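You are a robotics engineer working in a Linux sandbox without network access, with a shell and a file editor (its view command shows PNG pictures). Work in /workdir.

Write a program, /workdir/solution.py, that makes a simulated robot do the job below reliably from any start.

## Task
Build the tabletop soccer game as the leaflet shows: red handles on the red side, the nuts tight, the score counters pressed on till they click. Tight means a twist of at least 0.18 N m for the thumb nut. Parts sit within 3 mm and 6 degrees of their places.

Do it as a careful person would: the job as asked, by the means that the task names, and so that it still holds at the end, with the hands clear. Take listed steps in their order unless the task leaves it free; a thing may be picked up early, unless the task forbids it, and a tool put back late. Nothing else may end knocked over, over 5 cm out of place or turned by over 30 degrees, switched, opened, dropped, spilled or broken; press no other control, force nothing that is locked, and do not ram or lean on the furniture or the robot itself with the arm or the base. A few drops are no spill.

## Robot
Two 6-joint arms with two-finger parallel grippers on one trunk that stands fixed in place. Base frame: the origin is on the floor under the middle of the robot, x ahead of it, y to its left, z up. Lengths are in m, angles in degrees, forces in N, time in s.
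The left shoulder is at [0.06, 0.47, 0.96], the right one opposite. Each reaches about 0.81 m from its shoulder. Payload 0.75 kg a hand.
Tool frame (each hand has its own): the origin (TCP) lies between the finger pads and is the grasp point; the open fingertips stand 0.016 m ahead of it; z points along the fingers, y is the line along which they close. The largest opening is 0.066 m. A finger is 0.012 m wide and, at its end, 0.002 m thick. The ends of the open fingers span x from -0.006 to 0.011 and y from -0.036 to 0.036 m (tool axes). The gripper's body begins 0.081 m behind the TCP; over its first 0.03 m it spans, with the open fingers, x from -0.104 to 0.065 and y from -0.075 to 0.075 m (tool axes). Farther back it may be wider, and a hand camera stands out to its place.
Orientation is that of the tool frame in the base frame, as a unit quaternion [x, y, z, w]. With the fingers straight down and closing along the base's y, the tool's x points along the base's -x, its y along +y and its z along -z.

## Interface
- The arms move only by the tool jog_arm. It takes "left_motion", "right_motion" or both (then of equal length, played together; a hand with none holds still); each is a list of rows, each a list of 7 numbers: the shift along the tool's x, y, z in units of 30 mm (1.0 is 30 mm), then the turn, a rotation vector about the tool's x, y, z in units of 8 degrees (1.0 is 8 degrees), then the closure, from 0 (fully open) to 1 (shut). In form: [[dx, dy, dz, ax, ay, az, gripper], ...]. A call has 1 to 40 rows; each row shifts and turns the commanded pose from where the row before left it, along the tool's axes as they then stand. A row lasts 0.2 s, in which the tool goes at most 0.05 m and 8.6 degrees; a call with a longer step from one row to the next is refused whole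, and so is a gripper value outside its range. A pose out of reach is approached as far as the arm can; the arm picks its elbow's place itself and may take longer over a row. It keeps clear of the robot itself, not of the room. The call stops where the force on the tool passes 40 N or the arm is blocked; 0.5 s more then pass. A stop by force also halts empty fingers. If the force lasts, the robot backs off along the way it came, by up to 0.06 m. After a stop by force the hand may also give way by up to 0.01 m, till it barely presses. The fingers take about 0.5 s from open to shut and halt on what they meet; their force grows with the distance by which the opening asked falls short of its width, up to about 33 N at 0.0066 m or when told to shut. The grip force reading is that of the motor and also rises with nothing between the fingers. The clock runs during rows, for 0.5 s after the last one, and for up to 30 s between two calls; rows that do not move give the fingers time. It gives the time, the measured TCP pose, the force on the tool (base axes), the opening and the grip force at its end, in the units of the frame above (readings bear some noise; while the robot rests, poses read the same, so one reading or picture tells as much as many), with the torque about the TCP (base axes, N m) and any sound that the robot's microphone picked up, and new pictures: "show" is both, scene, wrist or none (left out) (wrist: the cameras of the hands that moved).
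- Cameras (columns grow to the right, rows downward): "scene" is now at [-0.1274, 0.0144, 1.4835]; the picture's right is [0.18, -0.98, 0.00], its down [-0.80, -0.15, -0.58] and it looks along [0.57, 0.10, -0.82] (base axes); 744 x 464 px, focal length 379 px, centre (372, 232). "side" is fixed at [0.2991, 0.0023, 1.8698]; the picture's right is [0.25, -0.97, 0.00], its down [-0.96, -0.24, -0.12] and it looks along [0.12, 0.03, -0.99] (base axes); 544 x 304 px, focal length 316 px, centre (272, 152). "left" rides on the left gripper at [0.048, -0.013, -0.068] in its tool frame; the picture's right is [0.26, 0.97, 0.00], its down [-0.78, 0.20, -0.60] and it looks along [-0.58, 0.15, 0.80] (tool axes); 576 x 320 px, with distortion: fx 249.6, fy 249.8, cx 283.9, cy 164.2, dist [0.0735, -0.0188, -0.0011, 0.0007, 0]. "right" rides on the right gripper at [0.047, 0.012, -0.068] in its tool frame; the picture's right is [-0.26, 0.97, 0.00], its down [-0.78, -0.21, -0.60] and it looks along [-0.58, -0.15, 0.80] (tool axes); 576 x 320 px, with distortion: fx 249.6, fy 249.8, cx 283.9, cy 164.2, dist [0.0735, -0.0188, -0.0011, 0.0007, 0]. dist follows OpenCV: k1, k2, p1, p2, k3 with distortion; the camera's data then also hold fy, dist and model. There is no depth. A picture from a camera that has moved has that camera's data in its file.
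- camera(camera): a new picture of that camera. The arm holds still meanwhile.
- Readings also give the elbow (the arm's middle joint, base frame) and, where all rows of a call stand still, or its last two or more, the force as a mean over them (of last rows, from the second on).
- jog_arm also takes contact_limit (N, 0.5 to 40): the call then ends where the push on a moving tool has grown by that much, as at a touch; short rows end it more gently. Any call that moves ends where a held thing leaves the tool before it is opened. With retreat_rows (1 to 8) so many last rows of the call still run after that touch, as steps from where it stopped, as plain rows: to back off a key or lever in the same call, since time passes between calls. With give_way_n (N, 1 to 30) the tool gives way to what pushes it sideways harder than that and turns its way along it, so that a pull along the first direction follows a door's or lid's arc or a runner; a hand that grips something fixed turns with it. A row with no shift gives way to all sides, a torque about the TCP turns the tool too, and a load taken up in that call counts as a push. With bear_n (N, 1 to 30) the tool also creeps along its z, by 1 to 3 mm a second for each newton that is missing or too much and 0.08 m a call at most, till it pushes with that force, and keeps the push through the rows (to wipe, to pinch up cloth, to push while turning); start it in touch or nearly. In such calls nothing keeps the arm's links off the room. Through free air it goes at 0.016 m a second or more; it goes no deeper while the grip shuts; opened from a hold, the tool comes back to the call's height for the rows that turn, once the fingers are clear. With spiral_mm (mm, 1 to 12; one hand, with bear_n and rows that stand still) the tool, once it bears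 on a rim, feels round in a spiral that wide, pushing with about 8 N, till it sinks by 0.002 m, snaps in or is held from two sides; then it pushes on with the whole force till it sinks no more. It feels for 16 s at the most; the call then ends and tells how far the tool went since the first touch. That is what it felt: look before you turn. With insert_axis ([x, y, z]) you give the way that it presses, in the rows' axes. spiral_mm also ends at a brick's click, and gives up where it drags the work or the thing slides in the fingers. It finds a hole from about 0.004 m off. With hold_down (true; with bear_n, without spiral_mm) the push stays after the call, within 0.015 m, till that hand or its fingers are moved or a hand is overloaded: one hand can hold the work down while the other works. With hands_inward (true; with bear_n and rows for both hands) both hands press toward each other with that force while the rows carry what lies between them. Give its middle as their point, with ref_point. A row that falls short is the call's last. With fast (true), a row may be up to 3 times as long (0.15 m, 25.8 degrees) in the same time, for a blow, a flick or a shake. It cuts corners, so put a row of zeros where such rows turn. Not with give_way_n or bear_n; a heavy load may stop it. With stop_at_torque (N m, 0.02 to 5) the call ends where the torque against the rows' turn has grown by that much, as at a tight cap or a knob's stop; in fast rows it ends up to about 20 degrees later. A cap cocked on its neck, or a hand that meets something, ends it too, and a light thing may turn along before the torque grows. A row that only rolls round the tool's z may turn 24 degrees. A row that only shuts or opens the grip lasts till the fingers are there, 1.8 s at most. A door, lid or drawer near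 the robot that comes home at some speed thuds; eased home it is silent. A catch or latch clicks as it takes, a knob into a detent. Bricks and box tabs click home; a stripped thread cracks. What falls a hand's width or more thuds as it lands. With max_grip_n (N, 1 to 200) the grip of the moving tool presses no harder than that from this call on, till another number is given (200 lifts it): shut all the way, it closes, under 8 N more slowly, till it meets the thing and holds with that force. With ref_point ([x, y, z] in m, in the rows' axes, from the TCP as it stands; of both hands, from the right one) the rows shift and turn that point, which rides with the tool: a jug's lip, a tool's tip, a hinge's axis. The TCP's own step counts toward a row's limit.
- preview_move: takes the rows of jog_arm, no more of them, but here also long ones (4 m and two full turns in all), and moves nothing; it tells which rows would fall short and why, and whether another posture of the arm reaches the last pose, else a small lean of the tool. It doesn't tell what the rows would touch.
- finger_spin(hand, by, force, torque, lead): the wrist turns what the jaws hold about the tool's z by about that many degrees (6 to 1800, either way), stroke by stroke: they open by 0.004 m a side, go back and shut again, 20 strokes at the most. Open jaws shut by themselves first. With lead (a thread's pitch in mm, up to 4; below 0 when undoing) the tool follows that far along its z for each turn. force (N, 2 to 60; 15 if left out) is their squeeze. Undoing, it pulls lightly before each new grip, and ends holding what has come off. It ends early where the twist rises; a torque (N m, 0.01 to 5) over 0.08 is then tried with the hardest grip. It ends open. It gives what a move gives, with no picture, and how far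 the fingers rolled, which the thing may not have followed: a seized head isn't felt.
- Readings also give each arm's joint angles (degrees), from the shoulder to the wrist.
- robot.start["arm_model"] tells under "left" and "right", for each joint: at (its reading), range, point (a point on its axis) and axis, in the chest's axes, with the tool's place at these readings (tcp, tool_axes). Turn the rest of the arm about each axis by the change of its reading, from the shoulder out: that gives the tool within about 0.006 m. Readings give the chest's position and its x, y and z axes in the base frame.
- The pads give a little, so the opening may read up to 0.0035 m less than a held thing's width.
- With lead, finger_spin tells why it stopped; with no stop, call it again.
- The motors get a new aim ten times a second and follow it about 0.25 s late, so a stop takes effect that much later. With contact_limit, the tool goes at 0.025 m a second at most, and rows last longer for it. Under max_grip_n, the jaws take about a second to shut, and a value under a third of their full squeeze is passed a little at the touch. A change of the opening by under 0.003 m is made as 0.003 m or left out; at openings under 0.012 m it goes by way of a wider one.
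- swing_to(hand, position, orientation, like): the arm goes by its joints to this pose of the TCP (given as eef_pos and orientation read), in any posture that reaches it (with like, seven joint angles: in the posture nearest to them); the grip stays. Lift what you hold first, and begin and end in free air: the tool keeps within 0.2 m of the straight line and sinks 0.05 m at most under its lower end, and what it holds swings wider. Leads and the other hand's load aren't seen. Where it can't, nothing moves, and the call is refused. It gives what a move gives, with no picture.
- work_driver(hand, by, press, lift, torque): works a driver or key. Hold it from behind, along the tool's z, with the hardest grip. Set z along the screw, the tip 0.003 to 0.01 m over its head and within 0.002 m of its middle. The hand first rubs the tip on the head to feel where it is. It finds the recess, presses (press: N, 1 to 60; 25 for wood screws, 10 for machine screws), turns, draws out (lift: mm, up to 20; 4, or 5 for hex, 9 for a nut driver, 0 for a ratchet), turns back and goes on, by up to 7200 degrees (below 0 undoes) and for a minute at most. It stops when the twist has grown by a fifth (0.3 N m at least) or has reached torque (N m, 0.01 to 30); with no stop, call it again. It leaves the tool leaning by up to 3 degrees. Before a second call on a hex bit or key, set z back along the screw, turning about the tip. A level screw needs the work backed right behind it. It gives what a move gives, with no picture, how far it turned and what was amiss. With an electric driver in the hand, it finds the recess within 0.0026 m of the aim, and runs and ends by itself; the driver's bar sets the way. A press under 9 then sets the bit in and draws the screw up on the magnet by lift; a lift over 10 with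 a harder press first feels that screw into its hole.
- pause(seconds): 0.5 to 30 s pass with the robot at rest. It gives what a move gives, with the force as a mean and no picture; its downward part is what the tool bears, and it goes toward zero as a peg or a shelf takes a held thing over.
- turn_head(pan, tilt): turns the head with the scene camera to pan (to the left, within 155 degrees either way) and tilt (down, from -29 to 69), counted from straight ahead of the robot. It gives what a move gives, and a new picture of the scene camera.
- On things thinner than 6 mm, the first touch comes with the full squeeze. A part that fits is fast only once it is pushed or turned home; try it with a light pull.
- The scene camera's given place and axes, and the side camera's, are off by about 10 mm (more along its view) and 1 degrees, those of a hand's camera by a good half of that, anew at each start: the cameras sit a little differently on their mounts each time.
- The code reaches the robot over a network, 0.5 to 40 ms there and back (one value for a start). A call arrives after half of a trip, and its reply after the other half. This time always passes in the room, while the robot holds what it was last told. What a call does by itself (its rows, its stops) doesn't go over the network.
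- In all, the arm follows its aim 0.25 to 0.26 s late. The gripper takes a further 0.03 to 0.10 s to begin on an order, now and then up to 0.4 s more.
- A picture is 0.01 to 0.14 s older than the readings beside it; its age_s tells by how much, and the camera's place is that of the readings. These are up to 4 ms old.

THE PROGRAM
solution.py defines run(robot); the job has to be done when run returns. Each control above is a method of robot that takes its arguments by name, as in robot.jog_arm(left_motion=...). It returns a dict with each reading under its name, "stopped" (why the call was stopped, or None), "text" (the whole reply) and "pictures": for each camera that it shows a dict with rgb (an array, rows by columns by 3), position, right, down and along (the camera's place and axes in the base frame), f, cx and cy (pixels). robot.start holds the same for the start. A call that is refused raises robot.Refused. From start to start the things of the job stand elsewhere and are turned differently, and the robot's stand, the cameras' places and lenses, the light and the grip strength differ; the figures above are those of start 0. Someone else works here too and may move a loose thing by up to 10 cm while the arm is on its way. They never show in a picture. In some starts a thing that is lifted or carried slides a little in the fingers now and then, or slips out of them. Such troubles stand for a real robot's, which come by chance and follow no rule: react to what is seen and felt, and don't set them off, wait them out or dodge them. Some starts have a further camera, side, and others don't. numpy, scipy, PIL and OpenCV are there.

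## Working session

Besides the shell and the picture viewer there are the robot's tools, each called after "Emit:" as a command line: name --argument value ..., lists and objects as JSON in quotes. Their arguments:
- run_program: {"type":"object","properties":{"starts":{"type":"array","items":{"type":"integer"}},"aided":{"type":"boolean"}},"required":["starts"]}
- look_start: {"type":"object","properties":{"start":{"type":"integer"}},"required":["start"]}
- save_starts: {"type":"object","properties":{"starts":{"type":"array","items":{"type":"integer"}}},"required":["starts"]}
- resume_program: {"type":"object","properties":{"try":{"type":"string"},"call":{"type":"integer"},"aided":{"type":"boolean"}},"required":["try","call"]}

Start 0 reads:
clock: 0.0
left_eef_pos: [0.2659, 0.1168, 1.0864]
left_orientation: [0.0, 1.0, 0.006, -0.003]
left_ft_force: [0.1, 0.1, -0.4]
left_wrist_torque: [0.01, 0.03, -0.01]
left_opening: 0.0659
left_grasp_force: 0.0
left_joint angles: [59.8, 10.8, 0.0, 71.0, 0.0, 99.0, 59.7]
left_elbow: [0.1181, 0.3711, 1.2439]
right_eef_pos: [0.3082, -0.1745, 1.0653]
right_orientation: [0.0, 1.0, -0.005, -0.003]
right_ft_force: [0.0, 0.0, 0.6]
right_wrist_torque: [0.04, 0.01, -0.02]
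right_opening: 0.0659
right_grasp_force: 0.1
right_joint angles: [50.0, 5.6, 0.0, 82.0, 0.0, 93.1, 49.9]
right_elbow: [0.1171, -0.4019, 1.253]
chest position: [0.0002, -0.0002, 0.9599]
chest axes: [[1.0, 0.0, 0.0], [0.0, 1.0, 0.0], [0.0, 0.0, 1.0]]
head pan, tilt: [10.2, 54.8]
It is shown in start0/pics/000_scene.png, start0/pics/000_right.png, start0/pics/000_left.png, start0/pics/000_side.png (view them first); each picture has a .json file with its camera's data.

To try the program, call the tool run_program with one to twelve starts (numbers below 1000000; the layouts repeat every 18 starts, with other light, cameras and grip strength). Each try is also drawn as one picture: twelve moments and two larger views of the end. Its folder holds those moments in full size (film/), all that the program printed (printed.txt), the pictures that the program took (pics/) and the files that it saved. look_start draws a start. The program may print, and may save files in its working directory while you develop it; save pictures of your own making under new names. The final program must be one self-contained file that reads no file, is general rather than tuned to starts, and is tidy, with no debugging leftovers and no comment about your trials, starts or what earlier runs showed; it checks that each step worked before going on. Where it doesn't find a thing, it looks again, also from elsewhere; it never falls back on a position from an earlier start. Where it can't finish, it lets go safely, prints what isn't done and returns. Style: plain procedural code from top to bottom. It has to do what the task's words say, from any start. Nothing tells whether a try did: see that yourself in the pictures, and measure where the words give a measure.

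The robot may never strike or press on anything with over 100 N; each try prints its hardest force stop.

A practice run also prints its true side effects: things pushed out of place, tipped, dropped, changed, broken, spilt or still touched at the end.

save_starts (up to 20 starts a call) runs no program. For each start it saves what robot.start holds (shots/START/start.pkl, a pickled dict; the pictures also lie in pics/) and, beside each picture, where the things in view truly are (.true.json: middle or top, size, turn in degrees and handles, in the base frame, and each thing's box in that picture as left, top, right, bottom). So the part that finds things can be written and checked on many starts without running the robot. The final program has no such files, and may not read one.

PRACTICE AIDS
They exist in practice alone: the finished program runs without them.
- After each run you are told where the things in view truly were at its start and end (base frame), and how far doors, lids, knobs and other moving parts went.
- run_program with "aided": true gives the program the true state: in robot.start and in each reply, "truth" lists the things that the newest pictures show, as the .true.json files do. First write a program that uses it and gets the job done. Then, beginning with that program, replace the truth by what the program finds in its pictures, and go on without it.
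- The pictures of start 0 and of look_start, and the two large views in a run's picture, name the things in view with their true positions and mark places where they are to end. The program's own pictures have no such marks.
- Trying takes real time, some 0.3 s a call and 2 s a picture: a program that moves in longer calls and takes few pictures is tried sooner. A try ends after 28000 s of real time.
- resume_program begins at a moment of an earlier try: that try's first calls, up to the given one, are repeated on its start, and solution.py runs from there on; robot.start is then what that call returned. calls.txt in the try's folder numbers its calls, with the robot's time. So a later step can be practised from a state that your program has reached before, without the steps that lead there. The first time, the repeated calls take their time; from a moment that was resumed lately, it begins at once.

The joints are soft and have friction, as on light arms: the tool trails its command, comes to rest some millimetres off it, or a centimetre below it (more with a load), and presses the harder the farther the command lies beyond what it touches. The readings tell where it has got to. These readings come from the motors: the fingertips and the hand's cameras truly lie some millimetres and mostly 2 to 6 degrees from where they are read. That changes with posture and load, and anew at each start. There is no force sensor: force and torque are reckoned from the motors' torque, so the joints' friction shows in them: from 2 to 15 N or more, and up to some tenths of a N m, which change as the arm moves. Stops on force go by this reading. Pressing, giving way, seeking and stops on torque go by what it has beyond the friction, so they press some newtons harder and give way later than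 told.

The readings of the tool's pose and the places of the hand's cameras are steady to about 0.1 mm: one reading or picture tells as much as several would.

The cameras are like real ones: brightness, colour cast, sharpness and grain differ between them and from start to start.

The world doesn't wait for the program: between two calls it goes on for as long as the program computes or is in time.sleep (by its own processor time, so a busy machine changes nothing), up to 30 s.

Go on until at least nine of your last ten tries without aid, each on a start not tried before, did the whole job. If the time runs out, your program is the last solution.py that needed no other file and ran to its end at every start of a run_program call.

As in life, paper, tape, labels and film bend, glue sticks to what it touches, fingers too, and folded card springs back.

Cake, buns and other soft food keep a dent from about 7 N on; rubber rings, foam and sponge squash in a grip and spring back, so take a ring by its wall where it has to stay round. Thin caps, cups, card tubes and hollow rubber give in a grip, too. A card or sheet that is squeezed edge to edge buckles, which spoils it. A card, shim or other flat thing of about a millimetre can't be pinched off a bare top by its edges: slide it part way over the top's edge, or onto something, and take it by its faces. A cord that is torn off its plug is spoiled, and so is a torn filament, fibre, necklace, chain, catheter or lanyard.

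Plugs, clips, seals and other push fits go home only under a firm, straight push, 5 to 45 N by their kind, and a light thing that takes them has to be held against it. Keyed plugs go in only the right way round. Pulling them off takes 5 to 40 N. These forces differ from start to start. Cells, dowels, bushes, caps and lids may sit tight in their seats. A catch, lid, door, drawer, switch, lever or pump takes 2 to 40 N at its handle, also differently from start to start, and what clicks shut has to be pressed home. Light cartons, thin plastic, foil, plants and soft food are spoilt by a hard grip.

```bash
cd /workdir; ls -laR . | head -50; cat start0/pics/*.json; nproc; free -g; python3 -c "import cv2, scipy, numpy; print(cv2.__version__, scipy.__version__, numpy.__version__)"; pip list 2>/dev/null
```

```text
.:
total 16
drwxr-xr-x  4 agent agent 4096 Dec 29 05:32 .
drwxr-xr-x 22 root  root  4096 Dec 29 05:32 ..
drwxr-xr-x  2 agent agent 4096 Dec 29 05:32 pics
drwxr-xr-x  3 agent agent 4096 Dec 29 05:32 start0

./pics:
total 8
drwxr-xr-x 2 agent agent 4096 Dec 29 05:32 .
drwxr-xr-x 4 agent agent 4096 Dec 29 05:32 ..

./start0:
total 12
drwxr-xr-x 3 agent agent 4096 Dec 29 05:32 .
drwxr-xr-x 4 agent agent 4096 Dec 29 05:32 ..
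drwxr-xr-x 2 agent agent 4096 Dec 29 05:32 pics

./start0/pics:
total 1344
drwxr-xr-x 2 agent agent   4096 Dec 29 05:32 .
drwxr-xr-x 3 agent agent   4096 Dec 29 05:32 ..
-rw-r--r-- 1 agent agent    273 Jan  1  1970 000_left.json
-rw-r--r-- 1 agent agent 279236 Jan  1  1970 000_left.png
-rw-r--r-- 1 agent agent    278 Jan  1  1970 000_right.json
-rw-r--r-- 1 agent agent 257642 Jan  1  1970 000_right.png
-rw-r--r-- 1 agent agent    198 Jan  1  1970 000_scene.json
-rw-r--r-- 1 agent agent 543739 Jan  1  1970 000_scene.png
-rw-r--r-- 1 agent agent    198 Jan  1  1970 000_side.json
-rw-r--r-- 1 agent agent 264983 Jan  1  1970 000_side.png
{"position": [0.2195, 0.1028, 1.1549], "right": [-0.2544, 0.967, 0.014], "down": [0.7798, 0.1965, 0.5944], "along": [0.572, 0.1621, -0.804], "f": 249.6, "cx": 283.9, "cy": 164.2, "fy": 249.8, "dist": [0.0735, -0.0188, -0.0011, 0.0007, 0], "model": "radial", "age_s": 0.051}{"position": [0.2611, -0.1617, 1.1333], "right": [0.256, 0.9666, -0.0109], "down": [0.7799, -0.1999, 0.5932], "along": [0.5712, -0.1604, -0.805], "f": 249.6, "cx": 283.9, "cy": 164.2, "fy": 249.8, "dist": [0.0735, -0.0188, -0.0011, 0.0007, 0], "model": "radial", "age_s": 0.029}{"position": [-0.1274, 0.0144, 1.4835], "right": [0.1779, -0.984, 0.0], "down": [-0.8045, -0.1454, -0.5758], "along": [0.5667, 0.1024, -0.8176], "f": 378.8, "cx": 372.0, "cy": 232.0, "age_s": 0.024}{"position": [0.2991, 0.0023, 1.8698], "right": [0.2464, -0.9692, 0.0], "down": [-0.9622, -0.2446, -0.1194], "along": [0.1158, 0.0294, -0.9928], "f": 316.5, "cx": 272.0, "cy": 152.0, "age_s": 0.093}2
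               total        used        free      shared  buff/cache   available
Mem:               3           0           3           0           0           3
Swap:              0           0           0
4.12.0 1.16.1 2.3.5
```

View /workdir/start0/pics/000_scene.png

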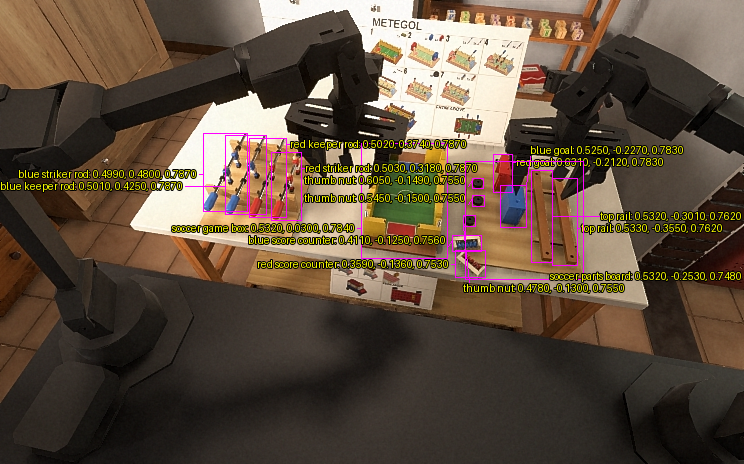

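View /workdir/start0/pics/000_right.png

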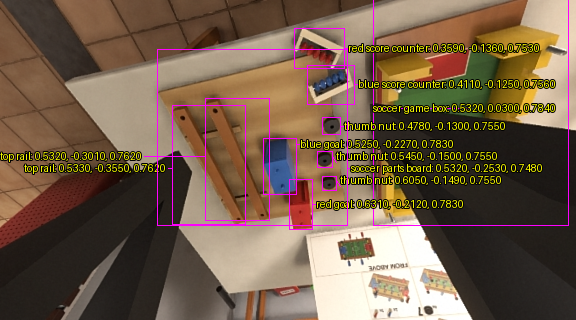

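View /workdir/start0/pics/000_left.png

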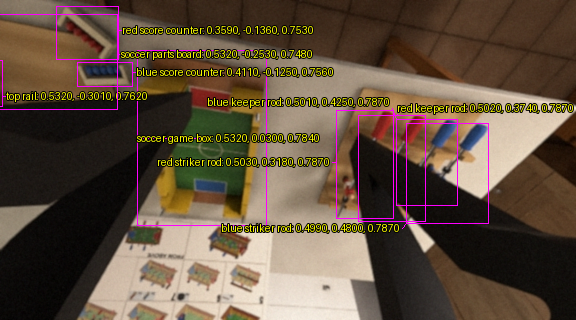

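View /workdir/start0/pics/000_side.png

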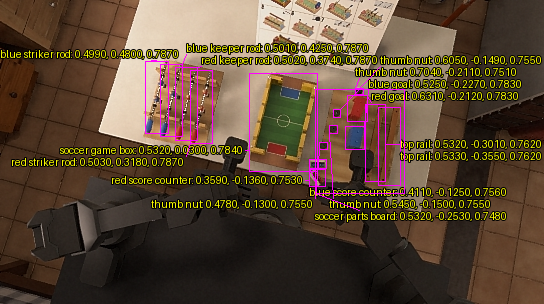

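Emit:
save_starts --starts '[0,1,2,3,4,5,6,7,8,9,10,11,12,13,14,15,16,17]'

```text
shots/0: start.pkl, pics/000_scene.true.json, pics/000_right.true.json, pics/000_left.true.json, pics/000_side.true.json
shots/1: start.pkl, pics/000_scene.true.json, pics/000_right.true.json, pics/000_left.true.json, pics/000_side.true.json
shots/2: start.pkl, pics/000_scene.true.json, pics/000_right.true.json, pics/000_left.true.json, pics/000_side.true.json
shots/3: start.pkl, pics/000_scene.true.json, pics/000_right.true.json, pics/000_left.true.json, pics/000_side.true.json
shots/4: start.pkl, pics/000_scene.true.json, pics/000_right.true.json, pics/000_left.true.json, pics/000_side.true.json
shots/5: start.pkl, pics/000_scene.true.json, pics/000_right.true.json, pics/000_left.true.json, pics/000_side.true.json
shots/6: start.pkl, pics/000_scene.true.json, pics/000_right.true.json, pics/000_left.true.json, pics/000_side.true.json
shots/7: start.pkl, pics/000_scene.true.json, pics/000_right.true.json, pics/000_left.true.json, pics/000_side.true.json
shots/8: start.pkl, pics/000_scene.true.json, pics/000_right.true.json, pics/000_left.true.json, pics/000_side.true.json
shots/9: start.pkl, pics/000_scene.true.json, pics/000_right.true.json, pics/000_left.true.json, pics/000_side.true.json
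shots/10: start.pkl, pics/000_scene.true.json, pics/000_right.true.json, pics/000_left.true.json, pics/000_side.true.json
shots/11: start.pkl, pics/000_scene.true.json, pics/000_right.true.json, pics/000_left.true.json, pics/000_side.true.json
shots/12: start.pkl, pics/000_scene.true.json, pics/000_right.true.json, pics/000_left.true.json, pics/000_side.true.json
shots/13: start.pkl, pics/000_scene.true.json, pics/000_right.true.json, pics/000_left.true.json, pics/000_side.true.json
shots/14: start.pkl, pics/000_scene.true.json, pics/000_right.true.json, pics/000_left.true.json, pics/000_side.true.json
shots/15: start.pkl, pics/000_scene.true.json, pics/000_right.true.json, pics/000_left.true.json, pics/000_side.true.json
shots/16: start.pkl, pics/000_scene.true.json, pics/000_right.true.json, pics/000_left.true.json, pics/000_side.true.json
shots/17: start.pkl, pics/000_scene.true.json, pics/000_right.true.json, pics/000_left.true.json, pics/000_side.true.json
```

```bash
cd /workdir; ls -R shots/0; for f in shots/0/pics/*side.true.json; do cat $f; done; echo; python3 -c "
import pickle
s=pickle.load(open('shots/0/start.pkl','rb'))
for k,v in s.items():
    if k=='pictures':
        for c,p in v.items(): print(c,{a:(b if a!='rgb' else b.shape) for a,b in p.items()})
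    else: print(k,':',v)
"
```

```text
shots/0:
pics
start.pkl

shots/0/pics:
000_left.json
000_left.png
000_left.true.json
000_right.json
000_right.png
000_right.true.json
000_scene.json
000_scene.png
000_scene.true.json
000_side.json
000_side.png
000_side.true.json
{"time_s": 0.0, "things": [{"name": "soccer game box", "centre": [0.532, 0.03, 0.784], "size": [0.334, 0.174, 0.089], "yaw": 1.0, "tilt": 0, "foot_top_z": [0.74, 0.829], "box": [249, 73, 317, 171]}, {"name": "red keeper rod", "centre": [0.502, 0.374, 0.787], "size": [0.021, 0.265, 0.062], "yaw": -88.0, "tilt": 11, "foot_top_z": [0.755, 0.82], "box": [175, 67, 197, 140]}, {"name": "blue striker rod", "centre": [0.499, 0.48, 0.787], "size": [0.021, 0.265, 0.062], "yaw": -88.0, "tilt": 0, "foot_top_z": [0.756, 0.818], "box": [145, 61, 168, 133]}, {"name": "red striker rod", "centre": [0.503, 0.318, 0.787], "size": [0.021, 0.265, 0.062], "yaw": -88.0, "tilt": 0, "foot_top_z": [0.756, 0.818], "box": [190, 70, 212, 143]}, {"name": "blue keeper rod", "centre": [0.501, 0.425, 0.787], "size": [0.021, 0.265, 0.062], "yaw": -88.0, "tilt": 11, "foot_top_z": [0.755, 0.82], "box": [160, 64, 182, 136]}, {"name": "red goal", "centre": [0.631, -0.212, 0.783], "size": [0.038, 0.08, 0.071], "yaw": 84.0, "tilt": 0, "foot_top_z": [0.748, 0.819], "box": [347, 95, 367, 121]}, {"name": "top rail", "centre": [0.532, -0.301, 0.762], "size": [0.278, 0.02, 0.012], "yaw": 1.0, "tilt": 0, "foot_top_z": [0.756, 0.768], "box": [365, 104, 385, 181]}, {"name": "blue goal", "centre": [0.525, -0.227, 0.783], "size": [0.038, 0.08, 0.071], "yaw": -89.0, "tilt": 0, "foot_top_z": [0.748, 0.819], "box": [345, 126, 364, 149]}, {"name": "top rail", "centre": [0.533, -0.355, 0.762], "size": [0.278, 0.02, 0.012], "yaw": 1.0, "tilt": 0, "foot_top_z": [0.756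, 0.768], "box": [378, 107, 400, 185]}, {"name": "red score counter", "centre": [0.359, -0.136, 0.753], "size": [0.016, 0.06, 0.028], "yaw": -179.0, "tilt": 81, "foot_top_z": [0.74, 0.767], "box": [309, 169, 325, 186]}, {"name": "thumb nut", "centre": [0.704, -0.211, 0.751], "size": [0.027, 0.027, 0.015], "yaw": -79.0, "tilt": 42, "foot_top_z": [0.735, 0.768], "box": [355, 88, 363, 94]}, {"name": "thumb nut", "centre": [0.605, -0.149, 0.755], "size": [0.027, 0.027, 0.015], "yaw": -89.0, "tilt": 0, "foot_top_z": [0.748, 0.763], "box": [333, 109, 340, 117]}, {"name": "blue score counter", "centre": [0.411, -0.125, 0.756], "size": [0.016, 0.06, 0.028], "yaw": 127.0, "tilt": 94, "foot_top_z": [0.743, 0.768], "box": [309, 159, 326, 168]}, {"name": "thumb nut", "centre": [0.545, -0.15, 0.755], "size": [0.027, 0.027, 0.015], "yaw": -89.0, "tilt": 0, "foot_top_z": [0.748, 0.763], "box": [329, 125, 337, 133]}, {"name": "thumb nut", "centre": [0.478, -0.13, 0.755], "size": [0.027, 0.027, 0.015], "yaw": 53.0, "tilt": 0, "foot_top_z": [0.748, 0.763], "box": [319, 142, 327, 149]}, {"name": "soccer parts board", "centre": [0.532, -0.253, 0.748], "size": [0.26, 0.33, 0.016], "yaw": -89.0, "tilt": 0, "foot_top_z": [0.74, 0.756], "box": [315, 89, 404, 193]}]}
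stopped : None
text : clock: 0.0
left_eef_pos: [0.2659, 0.1168, 1.0864]
left_orientation: [0.0, 1.0, 0.006, -0.003]
left_ft_force: [0.1, 0.1, -0.4]
left_wrist_torque: [0.01, 0.03, -0.01]
left_opening: 0.0659
left_grasp_force: 0.0
left_joint angles: [59.8, 10.8, 0.0, 71.0, 0.0, 99.0, 59.7]
left_elbow: [0.1181, 0.3711, 1.2439]
right_eef_pos: [0.3082, -0.1745, 1.0653]
right_orientation: [0.0, 1.0, -0.005, -0.003]
right_ft_force: [0.0, 0.0, 0.6]
right_wrist_torque: [0.04, 0.01, -0.02]
right_opening: 0.0659
right_grasp_force: 0.1
right_joint angles: [50.0, 5.6, 0.0, 82.0, 0.0, 93.1, 49.9]
right_elbow: [0.1171, -0.4019, 1.253]
chest position: [0.0002, -0.0002, 0.9599]
chest axes: [[1.0, 0.0, 0.0], [0.0, 1.0, 0.0], [0.0, 0.0, 1.0]]
head pan, tilt: [10.2, 54.8]
clock : 0.0
left_eef_pos : [0.2659, 0.1168, 1.0864]
left_orientation : [0.0, 1.0, 0.006, -0.003]
left_ft_force : [0.1, 0.1, -0.4]
left_wrist_torque : [0.01, 0.03, -0.01]
left_opening : 0.0659
left_grasp_force : 0.0
left_joint angles : [59.8, 10.8, 0.0, 71.0, 0.0, 99.0, 59.7]
left_elbow : [0.1181, 0.3711, 1.2439]
right_eef_pos : [0.3082, -0.1745, 1.0653]
right_orientation : [0.0, 1.0, -0.005, -0.003]
right_ft_force : [0.0, 0.0, 0.6]
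right_wrist_torque : [0.04, 0.01, -0.02]
right_opening : 0.0659
right_grasp_force : 0.1
right_joint angles : [50.0, 5.6, 0.0, 82.0, 0.0, 93.1, 49.9]
right_elbow : [0.1171, -0.4019, 1.253]
chest position : [0.0002, -0.0002, 0.9599]
chest axes : [[1.0, 0.0, 0.0], [0.0, 1.0, 0.0], [0.0, 0.0, 1.0]]
head pan, tilt : [10.2, 54.8]
scene {'position': array([-0.1274,  0.0144,  1.4835]), 'right': array([ 0.1779, -0.984 ,  0.    ]), 'down': array([-0.8045, -0.1454, -0.5758]), 'along': array([ 0.5667,  0.1024, -0.8176]), 'f': 378.8, 'cx': 372.0, 'cy': 232.0, 'age_s': 0.024, 'rgb': (464, 744, 3)}
right {'position': array([ 0.2611, -0.1617,  1.1333]), 'right': array([ 0.256 ,  0.9666, -0.0109]), 'down': array([ 0.7799, -0.1999,  0.5932]), 'along': array([ 0.5712, -0.1604, -0.805 ]), 'f': 249.6, 'cx': 283.9, 'cy': 164.2, 'fy': 249.8, 'dist': array([ 0.0735, -0.0188, -0.0011,  0.0007,  0.    ]), 'model': 'radial', 'age_s': 0.029, 'rgb': (320, 576, 3)}
left {'position': array([0.2195, 0.1028, 1.1549]), 'right': array([-0.2544,  0.967 ,  0.014 ]), 'down': array([0.7798, 0.1965, 0.5944]), 'along': array([ 0.572 ,  0.1621, -0.804 ]), 'f': 249.6, 'cx': 283.9, 'cy': 164.2, 'fy': 249.8, 'dist': array([ 0.0735, -0.0188, -0.0011,  0.0007,  0.    ]), 'model': 'radial', 'age_s': 0.051, 'rgb': (320, 576, 3)}
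side {'position': array([0.2991, 0.0023, 1.8698]), 'right': array([ 0.2464, -0.9692,  0.    ]), 'down': array([-0.9622, -0.2446, -0.1194]), 'along': array([ 0.1158,  0.0294, -0.9928]), 'f': 316.5, 'cx': 272.0, 'cy': 152.0, 'age_s': 0.093, 'rgb': (304, 544, 3)}
arm_model : {'left': {'at': [59.76, 10.8, 0.0, 71.04, 0.01, 98.99, 59.68], 'range': [[-175.0, 175.0], [-104.0, 70.0], [0.0, 0.0], [2.0, 178.0], [-175.0, 175.0], [-105.0, 126.0], [-175.0, 175.0]], 'point': [[0.06, 0.47, -0.048], [0.06, 0.47, 0.0], [0.06, 0.47, 0.0], [0.1178, 0.3709, 0.2835], [0.2175, 0.1999, 0.3119], [0.2673, 0.1144, 0.3261], [0.2665, 0.1156, 0.2214]], 'axis': [[0.0, 0.0, -1.0], [0.8639, 0.5036, 0.0], [0.0, 0.0, 0.0], [0.8639, 0.5036, 0.0], [-0.4985, 0.8552, -0.142], [0.864, 0.5036, -0.0002], [0.0074, -0.0123, 0.9999]], 'slides': [False, False, False, False, False, False, False], 'tcp': [0.2659, 0.1168, 0.1264], 'tool_axes': [[-1.0, 0.0007, 0.0066], [0.0008, 0.9999, 0.0123], [-0.0066, 0.0123, -0.9999]]}, 'right': {'at': [49.96, 5.63, 0.0, 82.01, -0.01, 93.1, 49.88], 'range': [[-175.0, 175.0], [-104.0, 70.0], [0.0, 0.0], [2.0, 178.0], [-175.0, 175.0], [-105.0, 126.0], [-175.0, 175.0]], 'point': [[0.06, -0.47, -0.0481], [0.06, -0.47, 0.0], [0.06, -0.47, 0.0], [0.1171, -0.4021, 0.2927], [0.2456, -0.2491, 0.301], [0.3099, -0.1726, 0.3051], [0.309, -0.1736, 0.2003]], 'axis': [[0.0, 0.0, 1.0], [-0.7656, 0.6433, 0.0], [0.0, 0.0, 0.0], [-0.7656, 0.6433, 0.0], [0.6427, 0.765, 0.0412], [-0.7656, 0.6433, -0.0002], [-0.0082, -0.01, -0.9999]], 'slides': [False, False, False, False, False, False, False], 'tcp': [0.3083, -0.1746, 0.1053], 'tool_axes': [[-1.0, -0.0007, 0.0074], [-0.0008, 1.0, -0.01], [-0.0074, -0.01, -0.9999]]}}
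```

```bash
cd /workdir; mkdir -p v; cat > util.py <<'E'
import cv2, numpy as np, json, glob, pickle
def up(src, dst, k=2, crop=None):
    im=cv2.imread(src)
    if crop: im=im[crop[1]:crop[3],crop[0]:crop[2]]
    cv2.imwrite(dst, cv2.resize(im,None,fx=k,fy=k,interpolation=cv2.INTER_CUBIC))
def grid(files,dst,cols,k=1,labels=None):
    ims=[cv2.imread(f) if isinstance(f,str) else f for f in files]
    ims=[cv2.resize(i,None,fx=k,fy=k,interpolation=cv2.INTER_CUBIC if k>1 else cv2.INTER_AREA) for i in ims]
    h=max(i.shape[0] for i in ims); w=max(i.shape[1] for i in ims)
    rows=(len(ims)+cols-1)//cols
    out=np.zeros((rows*h,cols*w,3),np.uint8)
    for n,i in enumerate(ims):
        if labels: cv2.putText(i,str(labels[n]),(4,16),cv2.FONT_HERSHEY_SIMPLEX,0.55,(0,255,255),1,cv2.LINE_AA)
        out[n//cols*h:n//cols*h+i.shape[0], n%cols*w:n%cols*w+i.shape[1]]=i
    cv2.imwrite(dst,out)
E
python3 -c "
from util import *
grid([f'shots/{i}/pics/000_scene.png' for i in range(6)],'v/a.png',2,labels=range(6))
grid([f'shots/{i}/pics/000_scene.png' for i in range(6,12)],'v/b.png',2,labels=range(6,12))
grid([f'shots/{i}/pics/000_scene.png' for i in range(12,18)],'v/c.png',2,labels=range(12,18))
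"
```

```text
(no output)
```

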